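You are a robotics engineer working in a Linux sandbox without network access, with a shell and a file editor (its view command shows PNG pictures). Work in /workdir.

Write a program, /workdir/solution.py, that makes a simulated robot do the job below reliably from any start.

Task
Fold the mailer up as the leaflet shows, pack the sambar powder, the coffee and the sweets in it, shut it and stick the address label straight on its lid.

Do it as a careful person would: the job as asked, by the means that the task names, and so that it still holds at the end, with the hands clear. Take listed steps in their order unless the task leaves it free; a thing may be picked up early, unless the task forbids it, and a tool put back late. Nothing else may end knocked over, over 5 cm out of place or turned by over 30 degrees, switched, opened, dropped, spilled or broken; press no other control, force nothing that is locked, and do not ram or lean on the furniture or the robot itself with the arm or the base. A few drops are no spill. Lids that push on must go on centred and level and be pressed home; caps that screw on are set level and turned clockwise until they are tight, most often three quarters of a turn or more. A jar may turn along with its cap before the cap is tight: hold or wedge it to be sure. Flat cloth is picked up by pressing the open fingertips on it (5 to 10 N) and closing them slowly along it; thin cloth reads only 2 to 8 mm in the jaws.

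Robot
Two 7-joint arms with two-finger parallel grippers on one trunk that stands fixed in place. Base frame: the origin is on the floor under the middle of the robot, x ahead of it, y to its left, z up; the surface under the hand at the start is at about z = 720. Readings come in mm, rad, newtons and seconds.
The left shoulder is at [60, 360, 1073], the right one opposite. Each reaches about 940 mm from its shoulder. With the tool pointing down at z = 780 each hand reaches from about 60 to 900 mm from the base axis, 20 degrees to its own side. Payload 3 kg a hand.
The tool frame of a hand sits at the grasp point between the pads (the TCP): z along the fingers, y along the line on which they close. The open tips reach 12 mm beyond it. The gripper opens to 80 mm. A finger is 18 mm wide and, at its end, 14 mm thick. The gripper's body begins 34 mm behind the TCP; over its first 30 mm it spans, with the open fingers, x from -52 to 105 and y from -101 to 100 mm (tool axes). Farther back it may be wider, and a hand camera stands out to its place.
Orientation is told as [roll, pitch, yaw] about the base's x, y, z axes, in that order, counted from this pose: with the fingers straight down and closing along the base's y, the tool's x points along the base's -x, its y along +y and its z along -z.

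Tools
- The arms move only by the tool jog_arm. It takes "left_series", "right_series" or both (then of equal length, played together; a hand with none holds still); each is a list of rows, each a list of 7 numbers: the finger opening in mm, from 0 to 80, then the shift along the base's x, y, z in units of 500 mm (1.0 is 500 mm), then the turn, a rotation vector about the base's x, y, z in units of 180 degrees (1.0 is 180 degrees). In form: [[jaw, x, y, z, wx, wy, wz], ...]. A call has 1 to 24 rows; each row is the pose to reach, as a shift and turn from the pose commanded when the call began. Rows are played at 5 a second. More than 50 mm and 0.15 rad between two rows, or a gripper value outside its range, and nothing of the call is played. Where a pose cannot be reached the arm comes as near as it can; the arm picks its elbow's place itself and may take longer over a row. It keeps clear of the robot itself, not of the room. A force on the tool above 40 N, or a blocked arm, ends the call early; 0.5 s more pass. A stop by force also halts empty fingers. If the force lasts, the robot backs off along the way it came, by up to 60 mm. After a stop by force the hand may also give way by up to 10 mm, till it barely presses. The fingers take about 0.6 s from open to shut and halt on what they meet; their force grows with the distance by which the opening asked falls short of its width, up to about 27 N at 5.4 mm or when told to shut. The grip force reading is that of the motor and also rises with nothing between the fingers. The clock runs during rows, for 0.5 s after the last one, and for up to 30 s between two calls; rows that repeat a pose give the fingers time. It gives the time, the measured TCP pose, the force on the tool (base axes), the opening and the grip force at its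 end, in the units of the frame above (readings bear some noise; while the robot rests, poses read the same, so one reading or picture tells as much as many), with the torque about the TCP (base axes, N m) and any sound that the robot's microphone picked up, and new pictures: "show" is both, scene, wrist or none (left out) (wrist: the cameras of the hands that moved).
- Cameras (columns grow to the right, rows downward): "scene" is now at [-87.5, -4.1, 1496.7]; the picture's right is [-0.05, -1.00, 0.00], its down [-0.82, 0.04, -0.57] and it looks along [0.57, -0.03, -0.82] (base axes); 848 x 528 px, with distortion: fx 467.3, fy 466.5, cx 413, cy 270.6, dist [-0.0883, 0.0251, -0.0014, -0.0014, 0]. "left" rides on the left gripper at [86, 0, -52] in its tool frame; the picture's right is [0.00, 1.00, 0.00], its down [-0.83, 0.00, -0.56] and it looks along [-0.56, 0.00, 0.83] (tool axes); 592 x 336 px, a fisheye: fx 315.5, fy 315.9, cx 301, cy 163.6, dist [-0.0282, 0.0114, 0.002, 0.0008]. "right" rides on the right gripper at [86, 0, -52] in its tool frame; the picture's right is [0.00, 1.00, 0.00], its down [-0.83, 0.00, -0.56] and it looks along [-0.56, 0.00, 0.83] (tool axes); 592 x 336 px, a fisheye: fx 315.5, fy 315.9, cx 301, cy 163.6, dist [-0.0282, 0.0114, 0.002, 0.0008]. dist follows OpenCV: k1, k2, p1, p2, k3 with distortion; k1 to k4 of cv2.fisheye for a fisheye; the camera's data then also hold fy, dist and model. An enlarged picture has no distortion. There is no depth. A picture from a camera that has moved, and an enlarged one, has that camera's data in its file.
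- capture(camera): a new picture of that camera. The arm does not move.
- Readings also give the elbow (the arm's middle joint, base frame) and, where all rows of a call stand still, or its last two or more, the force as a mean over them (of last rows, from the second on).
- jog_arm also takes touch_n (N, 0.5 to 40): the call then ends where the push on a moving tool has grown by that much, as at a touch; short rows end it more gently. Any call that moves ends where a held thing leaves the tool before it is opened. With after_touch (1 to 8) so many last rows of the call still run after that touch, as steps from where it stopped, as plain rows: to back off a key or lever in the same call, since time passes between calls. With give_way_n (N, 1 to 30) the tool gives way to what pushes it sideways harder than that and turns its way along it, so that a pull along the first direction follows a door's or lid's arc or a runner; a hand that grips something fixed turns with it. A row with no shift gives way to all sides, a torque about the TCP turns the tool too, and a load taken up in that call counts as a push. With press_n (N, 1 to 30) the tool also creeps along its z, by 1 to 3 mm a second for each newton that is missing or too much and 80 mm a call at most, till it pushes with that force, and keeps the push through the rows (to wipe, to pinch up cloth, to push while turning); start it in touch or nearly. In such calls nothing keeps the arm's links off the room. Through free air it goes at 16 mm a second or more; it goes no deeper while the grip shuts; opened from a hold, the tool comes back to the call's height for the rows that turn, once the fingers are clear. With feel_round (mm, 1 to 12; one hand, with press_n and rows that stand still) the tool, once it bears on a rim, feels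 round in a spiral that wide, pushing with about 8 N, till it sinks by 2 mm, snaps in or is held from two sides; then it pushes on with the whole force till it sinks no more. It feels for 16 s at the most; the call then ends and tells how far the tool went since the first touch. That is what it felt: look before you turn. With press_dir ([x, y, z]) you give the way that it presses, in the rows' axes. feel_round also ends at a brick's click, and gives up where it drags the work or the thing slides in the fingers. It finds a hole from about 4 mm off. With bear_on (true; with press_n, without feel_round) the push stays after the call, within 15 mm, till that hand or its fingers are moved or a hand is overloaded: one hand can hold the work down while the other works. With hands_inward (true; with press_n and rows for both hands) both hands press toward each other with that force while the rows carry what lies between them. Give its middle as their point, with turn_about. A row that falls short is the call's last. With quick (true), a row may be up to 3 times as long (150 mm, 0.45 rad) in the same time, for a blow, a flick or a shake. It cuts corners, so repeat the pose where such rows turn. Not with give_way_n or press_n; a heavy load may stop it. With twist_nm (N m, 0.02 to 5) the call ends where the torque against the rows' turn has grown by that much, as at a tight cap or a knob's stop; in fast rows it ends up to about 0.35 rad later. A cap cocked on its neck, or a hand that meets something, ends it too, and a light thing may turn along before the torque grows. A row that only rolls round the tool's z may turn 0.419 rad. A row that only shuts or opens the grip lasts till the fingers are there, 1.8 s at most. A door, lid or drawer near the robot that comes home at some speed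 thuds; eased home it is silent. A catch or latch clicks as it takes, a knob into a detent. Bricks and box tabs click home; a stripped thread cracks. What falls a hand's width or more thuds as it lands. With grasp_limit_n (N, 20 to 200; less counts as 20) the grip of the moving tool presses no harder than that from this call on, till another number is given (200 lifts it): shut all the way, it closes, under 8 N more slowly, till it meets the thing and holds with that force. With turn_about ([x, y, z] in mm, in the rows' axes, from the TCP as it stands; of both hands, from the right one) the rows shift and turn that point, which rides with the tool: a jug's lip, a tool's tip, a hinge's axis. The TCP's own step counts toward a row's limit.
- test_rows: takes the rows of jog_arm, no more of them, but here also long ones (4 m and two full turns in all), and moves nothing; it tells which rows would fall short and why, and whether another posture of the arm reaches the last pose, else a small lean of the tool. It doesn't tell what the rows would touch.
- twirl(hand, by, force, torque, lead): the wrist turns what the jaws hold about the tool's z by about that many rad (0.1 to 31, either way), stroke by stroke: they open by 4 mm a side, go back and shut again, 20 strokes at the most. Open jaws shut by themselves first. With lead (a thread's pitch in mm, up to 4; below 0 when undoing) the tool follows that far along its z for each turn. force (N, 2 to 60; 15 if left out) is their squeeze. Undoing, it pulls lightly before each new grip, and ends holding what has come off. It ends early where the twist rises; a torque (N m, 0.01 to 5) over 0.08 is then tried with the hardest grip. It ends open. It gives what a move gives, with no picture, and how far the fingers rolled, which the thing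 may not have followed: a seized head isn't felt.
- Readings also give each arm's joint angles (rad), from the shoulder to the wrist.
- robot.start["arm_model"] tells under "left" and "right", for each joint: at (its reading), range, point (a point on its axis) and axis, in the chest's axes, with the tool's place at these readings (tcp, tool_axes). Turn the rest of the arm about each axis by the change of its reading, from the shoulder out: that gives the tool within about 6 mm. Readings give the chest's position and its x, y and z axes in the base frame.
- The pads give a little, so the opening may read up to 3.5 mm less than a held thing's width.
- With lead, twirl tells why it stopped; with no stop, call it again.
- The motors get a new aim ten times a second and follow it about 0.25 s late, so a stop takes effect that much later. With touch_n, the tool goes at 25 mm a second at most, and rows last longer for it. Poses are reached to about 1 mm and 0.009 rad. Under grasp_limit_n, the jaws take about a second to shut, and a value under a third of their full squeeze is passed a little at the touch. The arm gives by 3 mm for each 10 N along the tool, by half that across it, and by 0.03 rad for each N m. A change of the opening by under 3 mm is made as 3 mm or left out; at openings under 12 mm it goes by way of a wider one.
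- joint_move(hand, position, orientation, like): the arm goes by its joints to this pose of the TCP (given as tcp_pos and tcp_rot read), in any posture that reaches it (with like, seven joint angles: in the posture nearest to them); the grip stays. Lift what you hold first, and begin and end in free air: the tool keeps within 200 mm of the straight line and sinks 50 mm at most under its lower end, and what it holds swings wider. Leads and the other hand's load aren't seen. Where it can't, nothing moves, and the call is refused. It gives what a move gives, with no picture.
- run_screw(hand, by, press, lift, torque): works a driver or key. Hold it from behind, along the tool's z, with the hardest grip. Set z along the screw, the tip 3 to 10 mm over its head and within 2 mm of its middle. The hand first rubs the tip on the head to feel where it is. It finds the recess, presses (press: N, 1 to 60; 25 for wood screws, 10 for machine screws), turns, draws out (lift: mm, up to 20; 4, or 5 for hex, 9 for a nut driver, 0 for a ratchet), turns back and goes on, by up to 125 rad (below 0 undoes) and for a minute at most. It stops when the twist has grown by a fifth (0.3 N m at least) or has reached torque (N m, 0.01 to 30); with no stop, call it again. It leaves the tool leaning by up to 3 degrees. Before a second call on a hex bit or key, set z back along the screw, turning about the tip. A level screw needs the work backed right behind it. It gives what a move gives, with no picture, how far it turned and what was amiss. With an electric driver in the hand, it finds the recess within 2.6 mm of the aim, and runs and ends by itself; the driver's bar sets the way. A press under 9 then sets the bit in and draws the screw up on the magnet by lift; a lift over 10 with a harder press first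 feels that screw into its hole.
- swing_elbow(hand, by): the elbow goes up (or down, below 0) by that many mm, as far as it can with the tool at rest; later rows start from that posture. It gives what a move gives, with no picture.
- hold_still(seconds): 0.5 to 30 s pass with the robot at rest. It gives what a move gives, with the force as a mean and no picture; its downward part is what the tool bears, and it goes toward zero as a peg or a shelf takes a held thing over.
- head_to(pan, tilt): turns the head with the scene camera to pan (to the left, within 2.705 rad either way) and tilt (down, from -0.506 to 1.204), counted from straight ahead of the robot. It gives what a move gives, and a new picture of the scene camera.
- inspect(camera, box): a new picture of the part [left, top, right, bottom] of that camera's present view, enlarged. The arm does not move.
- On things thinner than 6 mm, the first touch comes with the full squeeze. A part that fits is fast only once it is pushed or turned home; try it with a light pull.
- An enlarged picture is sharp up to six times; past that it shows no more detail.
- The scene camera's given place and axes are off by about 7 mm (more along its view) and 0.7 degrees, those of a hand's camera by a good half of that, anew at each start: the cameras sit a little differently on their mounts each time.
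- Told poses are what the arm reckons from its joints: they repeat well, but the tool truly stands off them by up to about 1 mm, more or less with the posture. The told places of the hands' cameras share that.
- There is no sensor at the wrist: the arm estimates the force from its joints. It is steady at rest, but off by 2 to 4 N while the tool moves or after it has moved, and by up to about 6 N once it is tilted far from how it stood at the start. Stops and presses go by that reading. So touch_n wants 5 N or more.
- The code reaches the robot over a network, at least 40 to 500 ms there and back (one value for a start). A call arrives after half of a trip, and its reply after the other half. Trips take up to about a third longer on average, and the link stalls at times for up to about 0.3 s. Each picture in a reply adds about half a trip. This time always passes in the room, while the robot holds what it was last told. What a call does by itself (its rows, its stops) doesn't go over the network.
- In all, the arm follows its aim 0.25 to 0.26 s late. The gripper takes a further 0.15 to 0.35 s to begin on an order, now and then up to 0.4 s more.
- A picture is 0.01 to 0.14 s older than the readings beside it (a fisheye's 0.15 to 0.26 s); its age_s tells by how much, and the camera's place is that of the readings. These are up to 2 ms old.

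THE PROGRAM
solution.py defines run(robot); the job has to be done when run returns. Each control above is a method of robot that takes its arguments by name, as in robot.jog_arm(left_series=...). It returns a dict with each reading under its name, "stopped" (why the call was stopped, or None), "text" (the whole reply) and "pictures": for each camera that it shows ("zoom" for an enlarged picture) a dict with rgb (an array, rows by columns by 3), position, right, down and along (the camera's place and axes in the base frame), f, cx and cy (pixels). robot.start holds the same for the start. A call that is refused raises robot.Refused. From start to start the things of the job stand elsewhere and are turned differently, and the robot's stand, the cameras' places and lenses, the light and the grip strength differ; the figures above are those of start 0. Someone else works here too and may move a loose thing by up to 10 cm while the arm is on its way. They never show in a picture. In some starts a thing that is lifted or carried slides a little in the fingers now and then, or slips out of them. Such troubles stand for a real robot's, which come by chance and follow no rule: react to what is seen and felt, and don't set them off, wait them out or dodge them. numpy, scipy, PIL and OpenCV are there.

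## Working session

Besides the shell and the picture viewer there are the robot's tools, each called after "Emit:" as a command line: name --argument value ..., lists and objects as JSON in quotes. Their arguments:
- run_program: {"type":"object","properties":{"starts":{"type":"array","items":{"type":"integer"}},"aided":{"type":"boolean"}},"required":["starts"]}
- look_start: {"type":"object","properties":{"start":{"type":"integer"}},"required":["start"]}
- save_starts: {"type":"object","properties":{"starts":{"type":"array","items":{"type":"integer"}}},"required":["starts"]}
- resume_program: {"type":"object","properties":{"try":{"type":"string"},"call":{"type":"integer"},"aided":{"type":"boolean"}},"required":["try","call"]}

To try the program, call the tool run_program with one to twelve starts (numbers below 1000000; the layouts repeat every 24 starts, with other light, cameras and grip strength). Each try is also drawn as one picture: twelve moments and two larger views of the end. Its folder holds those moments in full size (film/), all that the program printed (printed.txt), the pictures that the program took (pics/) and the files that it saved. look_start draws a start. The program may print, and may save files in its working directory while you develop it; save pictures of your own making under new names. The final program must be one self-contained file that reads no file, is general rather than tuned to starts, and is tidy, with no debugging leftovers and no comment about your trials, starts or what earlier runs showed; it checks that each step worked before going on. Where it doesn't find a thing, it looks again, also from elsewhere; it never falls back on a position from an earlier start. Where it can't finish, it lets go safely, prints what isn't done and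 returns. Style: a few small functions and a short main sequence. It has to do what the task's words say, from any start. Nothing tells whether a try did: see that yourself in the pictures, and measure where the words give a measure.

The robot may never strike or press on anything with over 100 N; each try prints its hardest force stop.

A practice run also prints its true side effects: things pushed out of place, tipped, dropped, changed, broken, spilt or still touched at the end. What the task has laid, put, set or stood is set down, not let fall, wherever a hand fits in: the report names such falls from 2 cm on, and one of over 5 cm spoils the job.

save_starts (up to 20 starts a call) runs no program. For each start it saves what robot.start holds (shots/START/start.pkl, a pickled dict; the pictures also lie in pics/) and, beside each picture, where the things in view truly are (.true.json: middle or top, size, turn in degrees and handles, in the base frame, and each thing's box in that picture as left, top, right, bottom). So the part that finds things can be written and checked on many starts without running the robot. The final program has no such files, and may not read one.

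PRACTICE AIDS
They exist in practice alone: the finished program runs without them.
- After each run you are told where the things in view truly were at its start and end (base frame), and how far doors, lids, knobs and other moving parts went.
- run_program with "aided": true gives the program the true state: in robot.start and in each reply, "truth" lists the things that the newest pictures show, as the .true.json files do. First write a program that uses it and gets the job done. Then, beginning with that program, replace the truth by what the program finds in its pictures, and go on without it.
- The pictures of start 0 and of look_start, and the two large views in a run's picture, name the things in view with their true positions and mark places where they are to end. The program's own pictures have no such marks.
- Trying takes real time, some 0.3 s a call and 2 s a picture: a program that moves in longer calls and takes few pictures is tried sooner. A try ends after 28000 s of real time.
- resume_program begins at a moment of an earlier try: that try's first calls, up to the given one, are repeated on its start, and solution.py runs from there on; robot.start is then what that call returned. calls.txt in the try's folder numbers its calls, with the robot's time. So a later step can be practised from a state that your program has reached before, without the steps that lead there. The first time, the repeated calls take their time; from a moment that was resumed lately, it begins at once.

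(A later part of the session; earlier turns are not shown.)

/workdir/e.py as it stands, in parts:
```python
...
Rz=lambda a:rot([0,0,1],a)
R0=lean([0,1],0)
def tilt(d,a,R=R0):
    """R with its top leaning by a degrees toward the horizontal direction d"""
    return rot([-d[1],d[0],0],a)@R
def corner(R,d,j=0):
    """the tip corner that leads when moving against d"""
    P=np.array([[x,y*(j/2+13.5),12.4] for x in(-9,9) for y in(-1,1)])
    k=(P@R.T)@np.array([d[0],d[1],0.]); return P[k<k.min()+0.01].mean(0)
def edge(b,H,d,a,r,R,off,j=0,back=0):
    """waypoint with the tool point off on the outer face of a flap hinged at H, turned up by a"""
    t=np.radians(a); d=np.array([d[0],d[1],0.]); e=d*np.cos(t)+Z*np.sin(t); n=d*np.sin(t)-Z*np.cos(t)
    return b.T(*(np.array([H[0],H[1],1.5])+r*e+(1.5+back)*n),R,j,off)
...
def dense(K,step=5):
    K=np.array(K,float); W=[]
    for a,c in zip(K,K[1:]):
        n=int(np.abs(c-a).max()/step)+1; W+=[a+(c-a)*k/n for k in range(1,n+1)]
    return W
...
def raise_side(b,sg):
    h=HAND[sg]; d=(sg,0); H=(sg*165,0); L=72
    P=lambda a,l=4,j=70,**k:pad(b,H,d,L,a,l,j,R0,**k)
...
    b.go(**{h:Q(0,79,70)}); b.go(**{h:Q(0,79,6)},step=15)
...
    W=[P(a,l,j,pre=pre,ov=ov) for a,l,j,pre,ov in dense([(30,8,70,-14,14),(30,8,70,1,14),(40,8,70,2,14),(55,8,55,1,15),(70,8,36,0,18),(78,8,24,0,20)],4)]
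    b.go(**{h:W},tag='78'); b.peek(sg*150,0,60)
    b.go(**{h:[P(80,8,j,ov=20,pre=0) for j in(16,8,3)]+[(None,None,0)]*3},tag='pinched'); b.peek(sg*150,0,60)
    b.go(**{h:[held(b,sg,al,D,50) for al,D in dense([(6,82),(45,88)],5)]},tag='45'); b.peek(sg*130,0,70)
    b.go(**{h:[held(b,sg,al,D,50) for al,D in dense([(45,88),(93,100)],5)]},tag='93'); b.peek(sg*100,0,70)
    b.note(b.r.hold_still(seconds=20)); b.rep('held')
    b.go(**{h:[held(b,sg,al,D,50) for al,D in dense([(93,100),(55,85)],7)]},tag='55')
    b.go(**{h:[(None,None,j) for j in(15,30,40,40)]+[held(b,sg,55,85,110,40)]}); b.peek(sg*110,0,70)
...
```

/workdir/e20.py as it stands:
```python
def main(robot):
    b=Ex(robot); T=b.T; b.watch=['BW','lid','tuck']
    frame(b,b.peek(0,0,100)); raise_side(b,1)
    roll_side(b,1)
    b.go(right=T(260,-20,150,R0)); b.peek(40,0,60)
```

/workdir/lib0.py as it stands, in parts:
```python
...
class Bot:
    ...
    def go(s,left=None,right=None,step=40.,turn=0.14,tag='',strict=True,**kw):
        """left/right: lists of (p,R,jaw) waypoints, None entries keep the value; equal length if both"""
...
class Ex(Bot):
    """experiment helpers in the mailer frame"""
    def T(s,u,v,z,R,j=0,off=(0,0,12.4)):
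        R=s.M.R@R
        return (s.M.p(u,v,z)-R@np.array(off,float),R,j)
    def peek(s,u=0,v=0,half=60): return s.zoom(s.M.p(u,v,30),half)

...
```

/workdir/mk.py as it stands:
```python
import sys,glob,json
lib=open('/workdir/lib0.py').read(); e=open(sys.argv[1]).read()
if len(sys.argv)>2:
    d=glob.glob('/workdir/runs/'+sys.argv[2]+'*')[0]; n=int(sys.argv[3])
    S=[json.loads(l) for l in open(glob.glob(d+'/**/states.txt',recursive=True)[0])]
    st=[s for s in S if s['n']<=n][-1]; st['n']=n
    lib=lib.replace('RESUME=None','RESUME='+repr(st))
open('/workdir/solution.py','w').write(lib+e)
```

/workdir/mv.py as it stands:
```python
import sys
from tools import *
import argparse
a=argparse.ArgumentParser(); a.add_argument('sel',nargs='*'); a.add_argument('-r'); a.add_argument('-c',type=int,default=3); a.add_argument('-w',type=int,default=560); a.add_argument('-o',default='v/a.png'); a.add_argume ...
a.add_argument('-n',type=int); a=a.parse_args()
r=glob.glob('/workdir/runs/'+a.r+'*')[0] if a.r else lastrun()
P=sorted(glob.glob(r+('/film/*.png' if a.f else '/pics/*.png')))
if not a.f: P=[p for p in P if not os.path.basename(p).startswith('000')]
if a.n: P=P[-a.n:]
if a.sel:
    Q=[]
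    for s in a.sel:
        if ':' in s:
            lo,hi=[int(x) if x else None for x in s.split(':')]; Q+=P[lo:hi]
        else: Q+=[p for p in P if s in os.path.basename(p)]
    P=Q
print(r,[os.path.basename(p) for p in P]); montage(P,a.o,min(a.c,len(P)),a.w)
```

Emit:
resume_program --try "036_start5" --call 113 --aided true

```text
start 5: the program ran to its end; ended at 291 s after 29 calls; force stops 0; side effects: parcel front is still touched; picture: runs/040_start5/film.png
truly, at the start (base frame, mm): mailer middle [489.0, -22.0, 721.0], turned -83.0 degrees; sambar powder middle [494.0, 397.0, 738.0], turned -135.0 degrees; mailer inside top [493.0, -22.0, 723.0], turned -83.0 degrees; coffee middle [558.0, 342.0, 738.0], turned -131.0 degrees; sweets middle [623.0, 287.0, 738.0], turned -127.0 degrees; address label middle [505.0, -467.0, 795.0], turned -46.0 degrees; mailer left inner wall middle [464.0, 179.0, 721.0], turned to 0.0 degrees (shut 90.0, open 0.0); mailer left wall top middle [468.0, 142.0, 721.0], turned to 0.0 degrees (shut 90.0, open 0.0); parcel goods board middle [558.0, 342.0, 724.0], turned -131.0 degrees; mailer left outer wall middle [473.0, 105.0, 721.0], turned to -0.0 degrees (shut 90.0, open 0.0); mailer left front ear middle [389.0, 80.0, 721.0], turned to -0.0 degrees (shut 90.0, open 0.0); mailer left back ear middle [561.0, 102.0, 721.0], turned to 0.0 degrees (shut 90.0, open 0.0); mailer right lid wing middle [677.0, -107.0, 721.0], turned to 0.0 degrees (shut 90.0, open 0.0); mailer right back ear middle [590.0, -124.0, 721.0], turned to 0.0 degrees (shut 90.0, open 0.0); mailer right inner wall middle [515.0, -224.0, 721.0], turned to 0.0 degrees (shut 90.0, open 0.0); mailer right wall top middle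 [510.0, -187.0, 721.0], turned to 0.0 degrees (shut 90.0, open 0.0)
truly, at the end (base frame, mm): mailer middle [488.0, 12.0, 722.0], turned -100.0 degrees; sambar powder middle [494.0, 397.0, 738.0], turned -135.0 degrees; mailer inside top [492.0, 11.0, 723.0], turned -100.0 degrees; coffee middle [558.0, 342.0, 738.0], turned -131.0 degrees; sweets middle [623.0, 287.0, 738.0], turned -127.0 degrees; address label middle [505.0, -467.0, 795.0], turned -46.0 degrees; mailer right inner wall middle [452.0, -188.0, 725.0], turned to 4.9 degrees (shut 90.0, open 0.0); mailer front wall middle [434.0, 21.0, 756.0], turned to 90.1 degrees (shut 90.0, open 0.0); mailer left front ear middle [454.0, 133.0, 755.0], turned to -1.1 degrees (shut 90.0, open 0.0); mailer right wall top middle [458.0, -152.0, 722.0], turned to 0.9 degrees (shut 90.0, open 0.0); mailer left outer wall middle [510.0, 138.0, 722.0], turned to 0.2 degrees (shut 90.0, open 0.0); mailer right outer wall middle [465.0, -114.0, 722.0], turned to -0.0 degrees (shut 90.0, open 0.0); mailer left wall top middle [517.0, 175.0, 722.0], turned to -0.2 degrees (shut 90.0, open 0.0); mailer back wall middle [553.0, 0.0, 754.0], turned to 69.6 degrees (shut 90.0, open 0.0); mailer left back ear middle [572.0, 112.0, 753.0], turned to 0.3 degrees (shut 90.0, open 0.0); mailer right front ear middle [442.0, -74.0, 755.0], turned to 84.7 degrees (shut 90.0, open 0.0)
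truly, parts that move: mailer left inner wall turns from 90 (shut) to 0 (open) degrees: 0 at the start, 0 to 0.2 on the way, 0.2 at the end; mailer left wall top turns from 90 (shut) to 0 (open) degrees: 0 at the start, -0.2 to 0 on the way, -0.2 at the end; mailer left outer wall turns from 90 (shut) to 0 (open) degrees: -0 at the start, -0 to 0.2 on the way, 0.2 at the end; mailer left front ear turns from 90 (shut) to 0 (open) degrees: -0 at the start, -1.1 to -0 on the way, -1.1 at the end; mailer left back ear turns from 90 (shut) to 0 (open) degrees: 0 at the start, 0 to 0.3 on the way, 0.3 at the end; mailer right lid wing turns from 90 (shut) to 0 (open) degrees: 0 at the start, 0 to 0.2 on the way, 0.2 at the end; mailer right back ear turns from 90 (shut) to 0 (open) degrees: 0 at the start, 0 to 81.7 on the way, 81.7 at the end; mailer right inner wall turns from 90 (shut) to 0 (open) degrees: 0 at the start, 0 to 16.2 on the way, 4.9 at the end
```

```bash
cd /workdir; ./lg | sed 's/|l p([^|]*e(/|l e(/; s/BW=70, //; s/FW=9[01], //; s/LFE=-1, //; s/RBE=82, //; s/RFE=85, //'; python3 mv.py 3: -w 400 -c 4
```

```text
   [114] truth: lid=16, mailer [487.0, 11.0, 722.0] yaw -100.0 tilt 0
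   [115] truth: lid=16, mailer [487.0, 11.0, 722.0] yaw -100.0 tilt 0
[118] --- 0 0 7: t=266.7 |l e(-1.7 -0.2 3.2) F(-1.6 -1.6 7.8) g2.7 |r p(198 0 15) e(2.2 0.1 1.1) F(7.8 1.6 2.6) g71.1
[119] up 16: t=268.8 |l e(-1.8 0.3 3.1) F(-3.7 -2.4 9.6) g2.7 |r p(196 0 32) e(2.6 0.2 -0.3) F(7.8 2.5 0.7) g71.1
   [120] truth: RIW=6, RWT=6, mailer [488.0, 14.0, 721.0] yaw -100.0 tilt 0
[121] up 22: t=270.1 |l e(-1.8 0.3 3.1) F(-3.7 -2.1 9.6) g2.7 |r p(194 0 39) e(2.5 0.0 0.3) F(7.5 2.9 0.9) g71.1
   [122] truth: RIW=10, RWT=10, mailer [488.0, 14.0, 722.0] yaw -100.0 tilt 0
[123] up 28: t=271.4 |l e(-1.8 0.3 3.1) F(-3.5 -1.9 9.5) g2.7 |r p(192 0 44) e(2.9 0.2 -0.3) F(7.6 1.7 0.8) g71.1
   [124] truth: RIW=12, RWT=12, mailer [488.0, 14.0, 721.0] yaw -100.0 tilt 0
[125] up 34: t=272.8 |l e(-1.7 0.1 3.1) F(-3.8 -1.2 9.3) g2.7 |r p(188 0 50) e(2.8 0.1 0.2) F(8.8 2.2 0.4) g71.2
   [126] truth: RIW=16, RWT=14, mailer [488.0, 14.0, 722.0] yaw -100.0 tilt 0
[127] up 40: t=274.1 |l e(-0.3 0.1 3.2) F(0.9 -1.0 9.0) g2.7 |r p(182 -0 56) e(-0.0 -0.5 -0.2) F(0.8 1.4 -2.1) g70.4
   [128] truth: RIW=2, RWT=-2, mailer [488.0, 12.0, 722.0] yaw -100.0 tilt 0
[132] --- 90 1.0 7: t=283.4 |l e(-1.5 -0.2 3.1) F(-3.1 1.0 5.4) g2.7 |r p(242 0 13) e(2.9 0.0 -0.6) F(7.9 1.8 -0.1) g0.0
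[133] up 16: t=285.4 |l e(-0.7 -0.0 3.0) F(0.7 -0.4 9.9) g2.7 |r p(236 -0 31) e(-0.4 -0.1 -0.4) F(1.0 0.2 -1.4) g0.0
   [134] truth: RIW=5, RWT=1, mailer [488.0, 13.0, 722.0] yaw -100.0 tilt 0
[135] up 22: t=286.8 |l e(0.5 -0.3 2.8) F(0.4 0.2 7.9) g2.7 |r p(234 0 38) e(-0.2 0.1 0.1) F(0.5 0.1 -0.5) g0.0
   [136] truth: RIW=5, RWT=1, mailer [488.0, 12.0, 722.0] yaw -100.0 tilt 0
[137] up 28: t=288.1 |l e(0.7 -0.3 2.8) F(1.9 0.9 8.0) g2.7 |r p(232 0 44) e(0.0 0.3 0.2) F(2.2 0.2 -0.1) g0.0
   [138] truth: RIW=5, RWT=1, mailer [488.0, 12.0, 722.0] yaw -100.0 tilt 0
[139] up 34: t=289.4 |l e(0.7 -0.3 2.8) F(2.2 1.5 6.2) g2.7 |r p(228 -0 49) e(-0.5 -0.0 -0.1) F(3.0 -0.4 0.0) g0.0
   [140] truth: RIW=5, RWT=1, mailer [488.0, 12.0, 722.0] yaw -100.0 tilt 0
[141] up 40: t=290.7 |l e(0.8 -0.3 2.8) F(2.4 1.5 5.9) g2.7 |r p(224 0 55) e(0.1 0.3 0.3) F(2.9 -0.8 -1.0) g0.0
   [142] truth: RIW=5, RWT=1, mailer [488.0, 12.0, 722.0] yaw -100.0 tilt 0
/workdir/runs/040_start5 ['153_zoom.png', '155_zoom.png', '157_zoom.png', '159_zoom.png', '162_zoom.png', '168_zoom.png', '170_zoom.png', '172_zoom.png', '175_zoom.png', '177_zoom.png']
```

View /workdir/v/a.png

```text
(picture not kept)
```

```bash
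cd /workdir; python3 - <<'E'
s=open('x3.py').read()
a=s.index("    R=tilt(d,3,R0); E="); c=s.index("    b.go(**{h:[Q(0,78,1.7)")
s=s[:a]+'''    R=tilt(d,-2,Rz(-sg*65)@R0); E=corner(Rz(-sg*65)@R0,d); Hh=np.array([sg*166.,0]); pre=6
    Q=lambda a,r,z=0.3:edge(b,Hh,d,a,r,R,E,0,back=-z)
    b.go(**{h:Q(0,79,70)}); b.go(**{h:Q(0,79,6)},step=15)
'''+s[c:]
s=s.replace("[Q(0,78,1.7),Q(0,71-pre,1.7),Q(0,71-pre,0),Q(0,71-pre,0)]","[Q(0,78,1.2),Q(0,71-pre,1.2),Q(0,71-pre,-1.5),Q(0,71-pre,-1.5)]")
s=s.replace("Q(a,71-np.interp(a,[35,65],[pre,3]),0)","Q(a,71-np.interp(a,[20,50],[pre,3.5]),-0.3)")
s=s.replace("[Q(67,71+k) for k in(0,4,10)]+[P(30,8,70,pre=-14,dz=25),P(30,8,70,pre=-14,ov=14)]},step=15)","[Q(67,71+k) for k in(0,4,10)]+[P(30,8,70,pre=-14,dz=50),P(30,8,70,pre=-14,dz=45),P(30,8,70,pre=-14,ov=14)]},step=15)")
open('x3.py','w').write(s)
E
sed -n '/^def raise_side/,/^def roll_side/p' x3.py; cat x0.py x1.py x2.py x3.py e20.py > e.py; python3 mk.py e.py 036 113
```

```text
def raise_side(b,sg):
    h=HAND[sg]; d=(sg,0); H=(sg*165,0); L=72
    P=lambda a,l=4,j=70,**k:pad(b,H,d,L,a,l,j,R0,**k)
    R=tilt(d,-2,Rz(-sg*65)@R0); E=corner(Rz(-sg*65)@R0,d); Hh=np.array([sg*166.,0]); pre=6
    Q=lambda a,r,z=0.3:edge(b,Hh,d,a,r,R,E,0,back=-z)
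    b.go(**{h:Q(0,79,70)}); b.go(**{h:Q(0,79,6)},step=15)
    b.go(**{h:[Q(0,78,1.2),Q(0,71-pre,1.2),Q(0,71-pre,-1.5),Q(0,71-pre,-1.5)]},step=1.5,tag='preload')
    b.go(**{h:[Q(a,71-np.interp(a,[20,50],[pre,3.5]),-0.3) for a in[1,2]+list(np.arange(4,68,3.))]},tag='lifted'); b.peek(sg*120,0,80)
    b.go(**{h:[Q(67,71+k) for k in(0,4,10)]+[P(30,8,70,pre=-14,dz=50),P(30,8,70,pre=-14,dz=45),P(30,8,70,pre=-14,ov=14)]},step=15); b.peek(sg*150,0,60)
    W=[P(a,l,j,pre=pre,ov=ov) for a,l,j,pre,ov in dense([(30,8,70,-14,14),(30,8,70,1,14),(40,8,70,2,14),(55,8,55,1,15),(70,8,36,0,18),(78,8,24,0,20)],4)]
    b.go(**{h:W},tag='78'); b.peek(sg*150,0,60)
    b.go(**{h:[P(80,8,j,ov=20,pre=0) for j in(16,8,3)]+[(None,None,0)]*3},tag='pinched'); b.peek(sg*150,0,60)
    b.go(**{h:[held(b,sg,al,D,50) for al,D in dense([(6,82),(45,88)],5)]},tag='45'); b.peek(sg*130,0,70)
    b.go(**{h:[held(b,sg,al,D,50) for al,D in dense([(45,88),(93,100)],5)]},tag='93'); b.peek(sg*100,0,70)
    b.note(b.r.hold_still(seconds=20)); b.rep('held')
    b.go(**{h:[held(b,sg,al,D,50) for al,D in dense([(93,100),(55,85)],7)]},tag='55')
    b.go(**{h:[(None,None,j) for j in(15,30,40,40)]+[held(b,sg,55,85,110,40)]}); b.peek(sg*110,0,70)
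def roll_side(b,sg):
```

Emit:
resume_program --try "036_start5" --call 113 --aided true

```text
start 5: the program ran to its end; ended at 347 s after 36 calls; force stops 0; side effects: parcel front is still touched; picture: runs/041_start5/film.png
truly, at the start (base frame, mm): mailer middle [489.0, -22.0, 721.0], turned -83.0 degrees; sambar powder middle [494.0, 397.0, 738.0], turned -135.0 degrees; mailer inside top [493.0, -22.0, 723.0], turned -83.0 degrees; coffee middle [558.0, 342.0, 738.0], turned -131.0 degrees; sweets middle [623.0, 287.0, 738.0], turned -127.0 degrees; address label middle [505.0, -467.0, 795.0], turned -46.0 degrees; mailer left inner wall middle [464.0, 179.0, 721.0], turned to 0.0 degrees (shut 90.0, open 0.0); mailer left wall top middle [468.0, 142.0, 721.0], turned to 0.0 degrees (shut 90.0, open 0.0); parcel goods board middle [558.0, 342.0, 724.0], turned -131.0 degrees; mailer left outer wall middle [473.0, 105.0, 721.0], turned to -0.0 degrees (shut 90.0, open 0.0); mailer left front ear middle [389.0, 80.0, 721.0], turned to -0.0 degrees (shut 90.0, open 0.0); mailer left back ear middle [561.0, 102.0, 721.0], turned to 0.0 degrees (shut 90.0, open 0.0); mailer right lid wing middle [677.0, -107.0, 721.0], turned to 0.0 degrees (shut 90.0, open 0.0); mailer right back ear middle [590.0, -124.0, 721.0], turned to 0.0 degrees (shut 90.0, open 0.0); mailer right inner wall middle [515.0, -224.0, 721.0], turned to 0.0 degrees (shut 90.0, open 0.0); mailer right wall top middle [510.0, -187.0, 721.0], turned to 0.0 degrees (shut 90.0, open 0.0)
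truly, at the end (base frame, mm): mailer middle [488.0, 11.0, 722.0], turned -100.0 degrees; sambar powder middle [494.0, 397.0, 738.0], turned -135.0 degrees; mailer inside top [492.0, 11.0, 723.0], turned -100.0 degrees; coffee middle [558.0, 342.0, 738.0], turned -131.0 degrees; sweets middle [623.0, 287.0, 738.0], turned -127.0 degrees; address label middle [505.0, -467.0, 795.0], turned -46.0 degrees; mailer front wall middle [435.0, 21.0, 756.0], turned to 89.8 degrees (shut 90.0, open 0.0); mailer left front ear middle [455.0, 133.0, 755.0], turned to -1.1 degrees (shut 90.0, open 0.0); mailer left outer wall middle [511.0, 137.0, 722.0], turned to 0.4 degrees (shut 90.0, open 0.0); mailer left wall top middle [518.0, 175.0, 722.0], turned to 1.0 degrees (shut 90.0, open 0.0); mailer back wall middle [555.0, -1.0, 753.0], turned to 67.4 degrees (shut 90.0, open 0.0); mailer left back ear middle [574.0, 112.0, 752.0], turned to 0.3 degrees (shut 90.0, open 0.0); mailer right front ear middle [442.0, -73.0, 755.0], turned to 86.3 degrees (shut 90.0, open 0.0); mailer right wall top middle [464.0, -124.0, 779.0], turned to 33.7 degrees (shut 90.0, open 0.0); mailer left inner wall middle [524.0, 211.0, 723.0], turned to 0.2 degrees (shut 90.0, open 0.0); mailer left lid wing middle [593.0, 102.0, 837.0], turned to 0.0 degrees (shut 90.0, open 0.0)
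truly, parts that move: mailer left inner wall turns from 90 (shut) to 0 (open) degrees: 0 at the start, 0 to 0.2 on the way, 0.2 at the end; mailer left wall top turns from 90 (shut) to 0 (open) degrees: 0 at the start, -0.2 to 1 on the way, 1 at the end; mailer left outer wall turns from 90 (shut) to 0 (open) degrees: -0 at the start, -0 to 2.6 on the way, 0.4 at the end; mailer left front ear turns from 90 (shut) to 0 (open) degrees: -0 at the start, -1.1 to -0 on the way, -1.1 at the end; mailer left back ear turns from 90 (shut) to 0 (open) degrees: 0 at the start, 0 to 0.3 on the way, 0.3 at the end; mailer right lid wing turns from 90 (shut) to 0 (open) degrees: 0 at the start, 0 to 0.2 on the way, 0.2 at the end; mailer right back ear turns from 90 (shut) to 0 (open) degrees: 0 at the start, 0 to 94.9 on the way, 81.8 at the end; mailer right inner wall turns from 90 (shut) to 0 (open) degrees: 0 at the start, -1.9 to 123.7 on the way, 73.5 at the end
```

```bash
cd /workdir; ./lg | sed 's/|l p([^|]*e(/|l e(/; s/LFE=-1, //'; python3 mv.py -n 12 -w 400 -c 4
```

```text
   [114] truth: BW=70, FW=90, RFE=85, lid=16, mailer [487.0, 11.0, 722.0] yaw -100.0 tilt 0
   [115] truth: BW=70, FW=90, RFE=85, lid=16, mailer [487.0, 11.0, 722.0] yaw -100.0 tilt 0
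[118] preload: t=267.6 |l e(-1.1 -0.4 3.2) F(0.3 -2.1 10.0) g2.7 |r p(246 -8 14) e(1.6 0.1 2.2) F(8.9 1.0 5.5) g0.0
[120] lifted: t=273.8 |l e(-1.6 0.1 3.1) F(-1.6 -3.0 10.3) g2.7 |r p(208 -8 78) e(0.7 -0.1 1.7) F(3.3 0.8 2.2) g0.0
   [121] truth: BW=70, FW=90, RBE=82, RFE=85, RIW=17, RWT=46, mailer [488.0, 14.0, 721.0] yaw -100.0 tilt 0
   [123] truth: BW=70, FW=90, RBE=82, RFE=85, RIW=3, RWT=18, mailer [488.0, 12.0, 722.0] yaw -100.0 tilt 0
[124] 78: t=283.5 |l e(-1.2 0.2 2.8) F(0.5 -0.6 7.2) g2.7 |r p(169 -0 68) e(0.4 -0.4 2.4) F(4.1 0.1 6.9) g24.3
   [125] truth: FW=90, RBE=82, RFE=85, RIW=19, RWT=57, mailer [489.0, 14.0, 722.0] yaw -100.0 tilt 0
[126] pinched: t=285.9 |l e(0.6 0.6 2.8) F(-0.4 1.5 -0.7) g2.7 |r p(177 0 64) e(0.0 0.0 0.0) F(2.1 -0.2 -0.3) g12.9 STOP row 3 (right hand): the held thing left the tool
   [127] truth: FW=90, RBE=82, RFE=85, RIW=15, ROW=7, RWT=49, mailer [489.0, 12.0, 722.0] yaw -100.0 tilt 0
[128] 45: t=288.5 |l e(1.9 1.1 5.3) F(3.8 1.0 6.3) g2.7 |r p(146 -1 119) e(-0.6 -0.5 0.2) F(0.3 0.4 -4.5) g2.7
   [129] truth: FW=90, LOW=2, RBE=82, RFE=86, RIW=10, ROW=45, RWT=30, mailer [488.0, 8.0, 727.0] yaw -100.0 tilt 3
[130] 93: t=291.4 |l e(-0.0 1.2 6.2) F(-1.7 0.6 8.9) g2.7 |r p(79 -0 138) e(1.1 -0.4 -0.4) F(7.1 1.8 -5.8) g2.7
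   [131] truth: FW=90, LOW=2, RBE=90, RFE=90, RIW=-2, ROW=90, RWT=9, lid=16, mailer [489.0, 9.0, 729.0] yaw -100.0 tilt 4
[132] held: t=312.3 |l e(-0.2 1.4 6.2) F(-1.0 1.5 8.2) g2.7 |r p(78 -0 139) e(0.5 -0.3 0.4) F(6.2 1.3 -4.6) g2.7
[133] 55: t=314.4 |l e(0.7 1.3 6.0) F(1.7 1.2 7.9) g2.7 |r p(139 -1 128) e(-1.0 -0.5 1.1) F(-0.4 1.1 -3.8) g2.7
   [135] truth: BW=70, FW=90, LOW=2, LWT=1, RFE=86, RIW=6, RWT=23, mailer [488.0, 9.0, 726.0] yaw -100.0 tilt 3
[137] 120: t=322.0 |l e(0.4 0.5 4.3) F(0.7 1.6 3.2) g2.7 |r p(160 -1 113) e(-0.4 -1.1 0.9) F(2.6 -0.2 -1.2) g80.1
   [138] truth: FW=90, LOW=2, LWT=1, RBE=82, RFE=88, RIW=7, ROW=72, RWT=31, mailer [488.0, 10.0, 725.0] yaw -100.0 tilt 2
[139] 68: t=324.6 |l e(-0.0 0.7 4.2) F(-0.4 1.6 3.7) g2.7 |r p(109 -1 102) e(0.5 -1.1 1.3) F(4.1 0.4 1.9) g79.7
   [140] truth: FW=90, LOW=2, LWT=1, RBE=95, RFE=90, RIW=17, ROW=90, RWT=59, mailer [489.0, 10.0, 725.0] yaw -100.0 tilt 2
[141] 52: t=327.1 |l e(0.7 0.4 2.8) F(1.0 1.6 -0.6) g2.7 |r p(100 -1 66) e(-2.0 -0.6 1.9) F(0.5 -1.5 3.5) g80.1
   [142] truth: BW=69, FW=90, RBE=94, RFE=90, RIW=66, ROW=90, RWT=63, mailer [488.0, 11.0, 722.0] yaw -100.0 tilt 0
[143] narrow: t=331.8 |l e(0.8 0.4 2.8) F(2.9 1.1 -1.7) g2.7 |r p(82 -1 49) e(-1.3 -0.9 1.0) F(-1.0 -0.6 3.1) g26.9
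   [144] truth: BW=69, FW=90, RBE=89, RFE=89, RIW=102, ROW=89, RWT=53, mailer [488.0, 11.0, 722.0] yaw -100.0 tilt 0
[145] shut: t=340.7 |l e(0.3 0.4 2.8) F(-0.3 -0.7 -0.2) g2.7 |r p(89 -0 46) e(-0.5 -0.1 3.0) F(0.7 -0.9 4.4) g8.8
   [146] truth: BW=68, FW=90, RBE=90, RFE=90, RIW=124, ROW=90, RWT=55, mailer [488.0, 12.0, 722.0] yaw -100.0 tilt 0
[147] off: t=344.6 |l e(0.4 0.6 2.9) F(0.7 1.7 -1.7) g2.7 |r p(89 -1 123) e(-0.3 -1.1 0.5) F(0.6 -1.2 -1.2) g40.5
   [149] truth: BW=67, FW=90, LWT=1, RFE=86, RWT=34, mailer [488.0, 11.0, 722.0] yaw -100.0 tilt 0
/workdir/runs/041_start5 ['157_zoom.png', '159_zoom.png', '161_zoom.png', '164_zoom.png', '166_zoom.png', '171_zoom.png', '174_zoom.png', '176_zoom.png', '178_zoom.png', '181_zoom.png', '183_zoom.png', '186_zoom.png']
```

View /workdir/v/a.png

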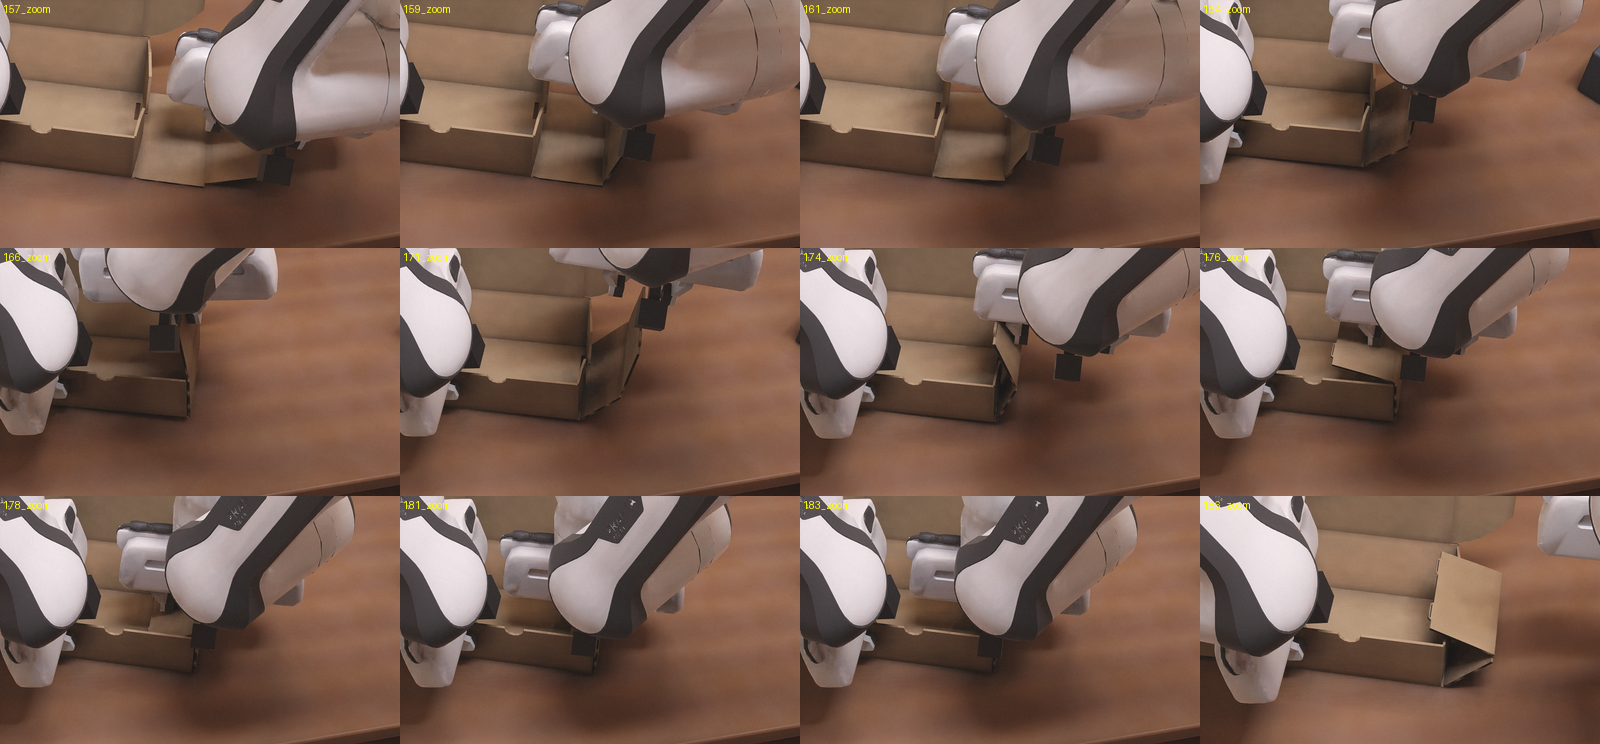

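```bash
cd /workdir; cat > e23.py <<'E'
def main(robot):
    b=Ex(robot); T=b.T; b.watch=['BW','lid','tuck']
    h='right'; sg=1
    F=lambda u,z,j=80:b.T(sg*(u+j/2),0,z,R0,j)
    b.go(right=[F(u,z,j) for u,z,j in dense([(70,36,27),(79,34,17),(83,33,13)],3)],tag='13'); b.peek(sg*60,0,70)
    for z in(28,24,20,17):
        b.go(right=T(89.5,0,z,R0,13),step=1.5,tag=f'z{z}'); b.peek(sg*60,0,70)
    b.go(right=[(None,None,0)]*4,tag='shut'); b.peek(sg*60,0,70)
    b.go(right=[(None,None,j) for j in(15,30,40,40)]+[b.T(sg*89.5,0,110,R0,40)],step=20,tag='off')
    b.go(right=T(260,-20,150,R0)); b.peek(40,0,60)
E
cat x0.py x1.py x2.py x3.py e23.py > e.py; python3 mk.py e.py 041 144
```

```text
(no output)
```

Emit:
resume_program --try "041_start5" --call 144 --aided true

```text
start 5: the program ran to its end; ended at 340 s after 9 calls; force stops 1, the hardest at 40 N; side effects: parcel front is still touched; parcel right side is still touched; parcel right inner is still touched; picture: runs/042_start5/film.png
truly, at the start (base frame, mm): mailer middle [489.0, -22.0, 721.0], turned -83.0 degrees; sambar powder middle [494.0, 397.0, 738.0], turned -135.0 degrees; mailer inside top [493.0, -22.0, 723.0], turned -83.0 degrees; coffee middle [558.0, 342.0, 738.0], turned -131.0 degrees; sweets middle [623.0, 287.0, 738.0], turned -127.0 degrees; address label middle [505.0, -467.0, 795.0], turned -46.0 degrees; mailer left inner wall middle [464.0, 179.0, 721.0], turned to 0.0 degrees (shut 90.0, open 0.0); mailer left wall top middle [468.0, 142.0, 721.0], turned to 0.0 degrees (shut 90.0, open 0.0); parcel goods board middle [558.0, 342.0, 724.0], turned -131.0 degrees; mailer left outer wall middle [473.0, 105.0, 721.0], turned to -0.0 degrees (shut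 90.0, open 0.0); mailer left front ear middle [389.0, 80.0, 721.0], turned to -0.0 degrees (shut 90.0, open 0.0); mailer left back ear middle [561.0, 102.0, 721.0], turned to 0.0 degrees (shut 90.0, open 0.0); mailer right lid wing middle [677.0, -107.0, 721.0], turned to 0.0 degrees (shut 90.0, open 0.0); mailer right back ear middle [590.0, -124.0, 721.0], turned to 0.0 degrees (shut 90.0, open 0.0); mailer right inner wall middle [515.0, -224.0, 721.0], turned to 0.0 degrees (shut 90.0, open 0.0); mailer right wall top middle [510.0, -187.0, 721.0], turned to 0.0 degrees (shut 90.0, open 0.0)
truly, at the end (base frame, mm): mailer middle [488.0, 11.0, 722.0], turned -100.0 degrees; sambar powder middle [494.0, 397.0, 738.0], turned -135.0 degrees; mailer inside top [492.0, 11.0, 723.0], turned -100.0 degrees; coffee middle [558.0, 342.0, 738.0], turned -131.0 degrees; sweets middle [623.0, 287.0, 738.0], turned -127.0 degrees; address label middle [505.0, -467.0, 795.0], turned -46.0 degrees; mailer right inner wall middle [473.0, -71.0, 761.0], turned to 122.6 degrees (shut 90.0, open 0.0); mailer right outer wall middle [472.0, -80.0, 756.0], turned to 90.3 degrees (shut 90.0, open 0.0); mailer right front ear middle [443.0, -72.0, 755.0], turned to 89.9 degrees (shut 90.0, open 0.0); mailer right wall top middle [472.0, -77.0, 793.0], turned to 50.9 degrees (shut 90.0, open 0.0); mailer right back ear middle [516.0, -85.0, 761.0], turned to 89.9 degrees (shut 90.0, open 0.0); mailer front wall middle [435.0, 21.0, 756.0], turned to 90.0 degrees (shut 90.0, open 0.0); mailer left front ear middle [455.0, 133.0, 755.0], turned to -1.1 degrees (shut 90.0, open 0.0); mailer left outer wall middle [511.0, 137.0, 722.0], turned to 0.4 degrees (shut 90.0, open 0.0);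 mailer back wall middle [554.0, -1.0, 754.0], turned to 67.7 degrees (shut 90.0, open 0.0); mailer left wall top middle [518.0, 175.0, 722.0], turned to 1.0 degrees (shut 90.0, open 0.0)
truly, parts that move: mailer left inner wall turns from 90 (shut) to 0 (open) degrees: 0 at the start, 0 to 0.2 on the way, 0.2 at the end; mailer left wall top turns from 90 (shut) to 0 (open) degrees: 0 at the start, -0.2 to 1 on the way, 1 at the end; mailer left outer wall turns from 90 (shut) to 0 (open) degrees: -0 at the start, -0 to 2.6 on the way, 0.4 at the end; mailer left front ear turns from 90 (shut) to 0 (open) degrees: -0 at the start, -1.1 to -0 on the way, -1.1 at the end; mailer left back ear turns from 90 (shut) to 0 (open) degrees: 0 at the start, 0 to 0.3 on the way, 0.3 at the end; mailer right lid wing turns from 90 (shut) to 0 (open) degrees: 0 at the start, 0 to 0.2 on the way, 0.2 at the end; mailer right back ear turns from 90 (shut) to 0 (open) degrees: 0 at the start, 0 to 94.9 on the way, 89.9 at the end; mailer right inner wall turns from 90 (shut) to 0 (open) degrees: 0 at the start, -1.9 to 122.7 on the way, 122.6 at the end
aborted
```

```bash
cd /workdir; ./lg | sed 's/|l p([^|]*e(/|l e(/; s/LFE=-1, //'; python3 mv.py -n 3 -w 530 -c 3
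```

```text
[145] 13: t=334.3 |l e(0.9 0.1 2.9) F(1.9 0.4 -0.4) g2.7 |r p(88 -0 48) e(0.0 0.0 0.0) F(0.5 -1.5 1.0) g12.8 STOP row 6 (right hand): the held thing left the tool
   [146] truth: BW=69, FW=90, RBE=90, RFE=90, RIW=122, ROW=90, RWT=51, mailer [488.0, 11.0, 722.0] yaw -100.0 tilt 0
   [147] truth: BW=68, FW=90, RBE=90, RFE=90, RIW=122, ROW=90, RWT=51, mailer [488.0, 11.0, 722.0] yaw -100.0 tilt 0
[148] z28: t=336.7 |l e(1.3 -0.2 2.9) F(2.6 0.2 -0.5) g2.7 |r p(88 -0 48) e(-1.6 -0.1 7.3) F(1.5 -5.8 17.9) g12.6
   [149] truth: BW=68, FW=90, RBE=90, RFE=90, RIW=122, ROW=90, RWT=51, mailer [488.0, 11.0, 721.0] yaw -100.0 tilt 0
[150] z24: t=338.2 |l e(1.3 -0.2 2.9) F(3.9 2.7 -5.6) g2.7 |r p(88 1 43) e(-1.4 0.5 7.0) F(0.7 -2.2 17.3) g12.4
   [151] truth: BW=68, FW=90, RBE=90, RFE=90, RIW=122, ROW=90, RWT=52, mailer [488.0, 11.0, 721.0] yaw -100.0 tilt 0
[152] z20: t=339.7 |l e(1.2 0.3 2.9) F(3.3 1.5 -1.1) g2.7 |r p(88 1 42) e(0.0 0.0 0.0) F(0.9 -2.2 1.3) g12.6 STOP row 3 (right hand): passed its limit at 40 N (the readings are from after the stop)
   [153] truth: BW=68, FW=90, RBE=90, RFE=90, RIW=123, ROW=90, RWT=51, mailer [488.0, 11.0, 722.0] yaw -100.0 tilt 0
/workdir/runs/042_start5 ['187_zoom.png', '189_zoom.png', '191_scene.png']
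```

View /workdir/v/a.png

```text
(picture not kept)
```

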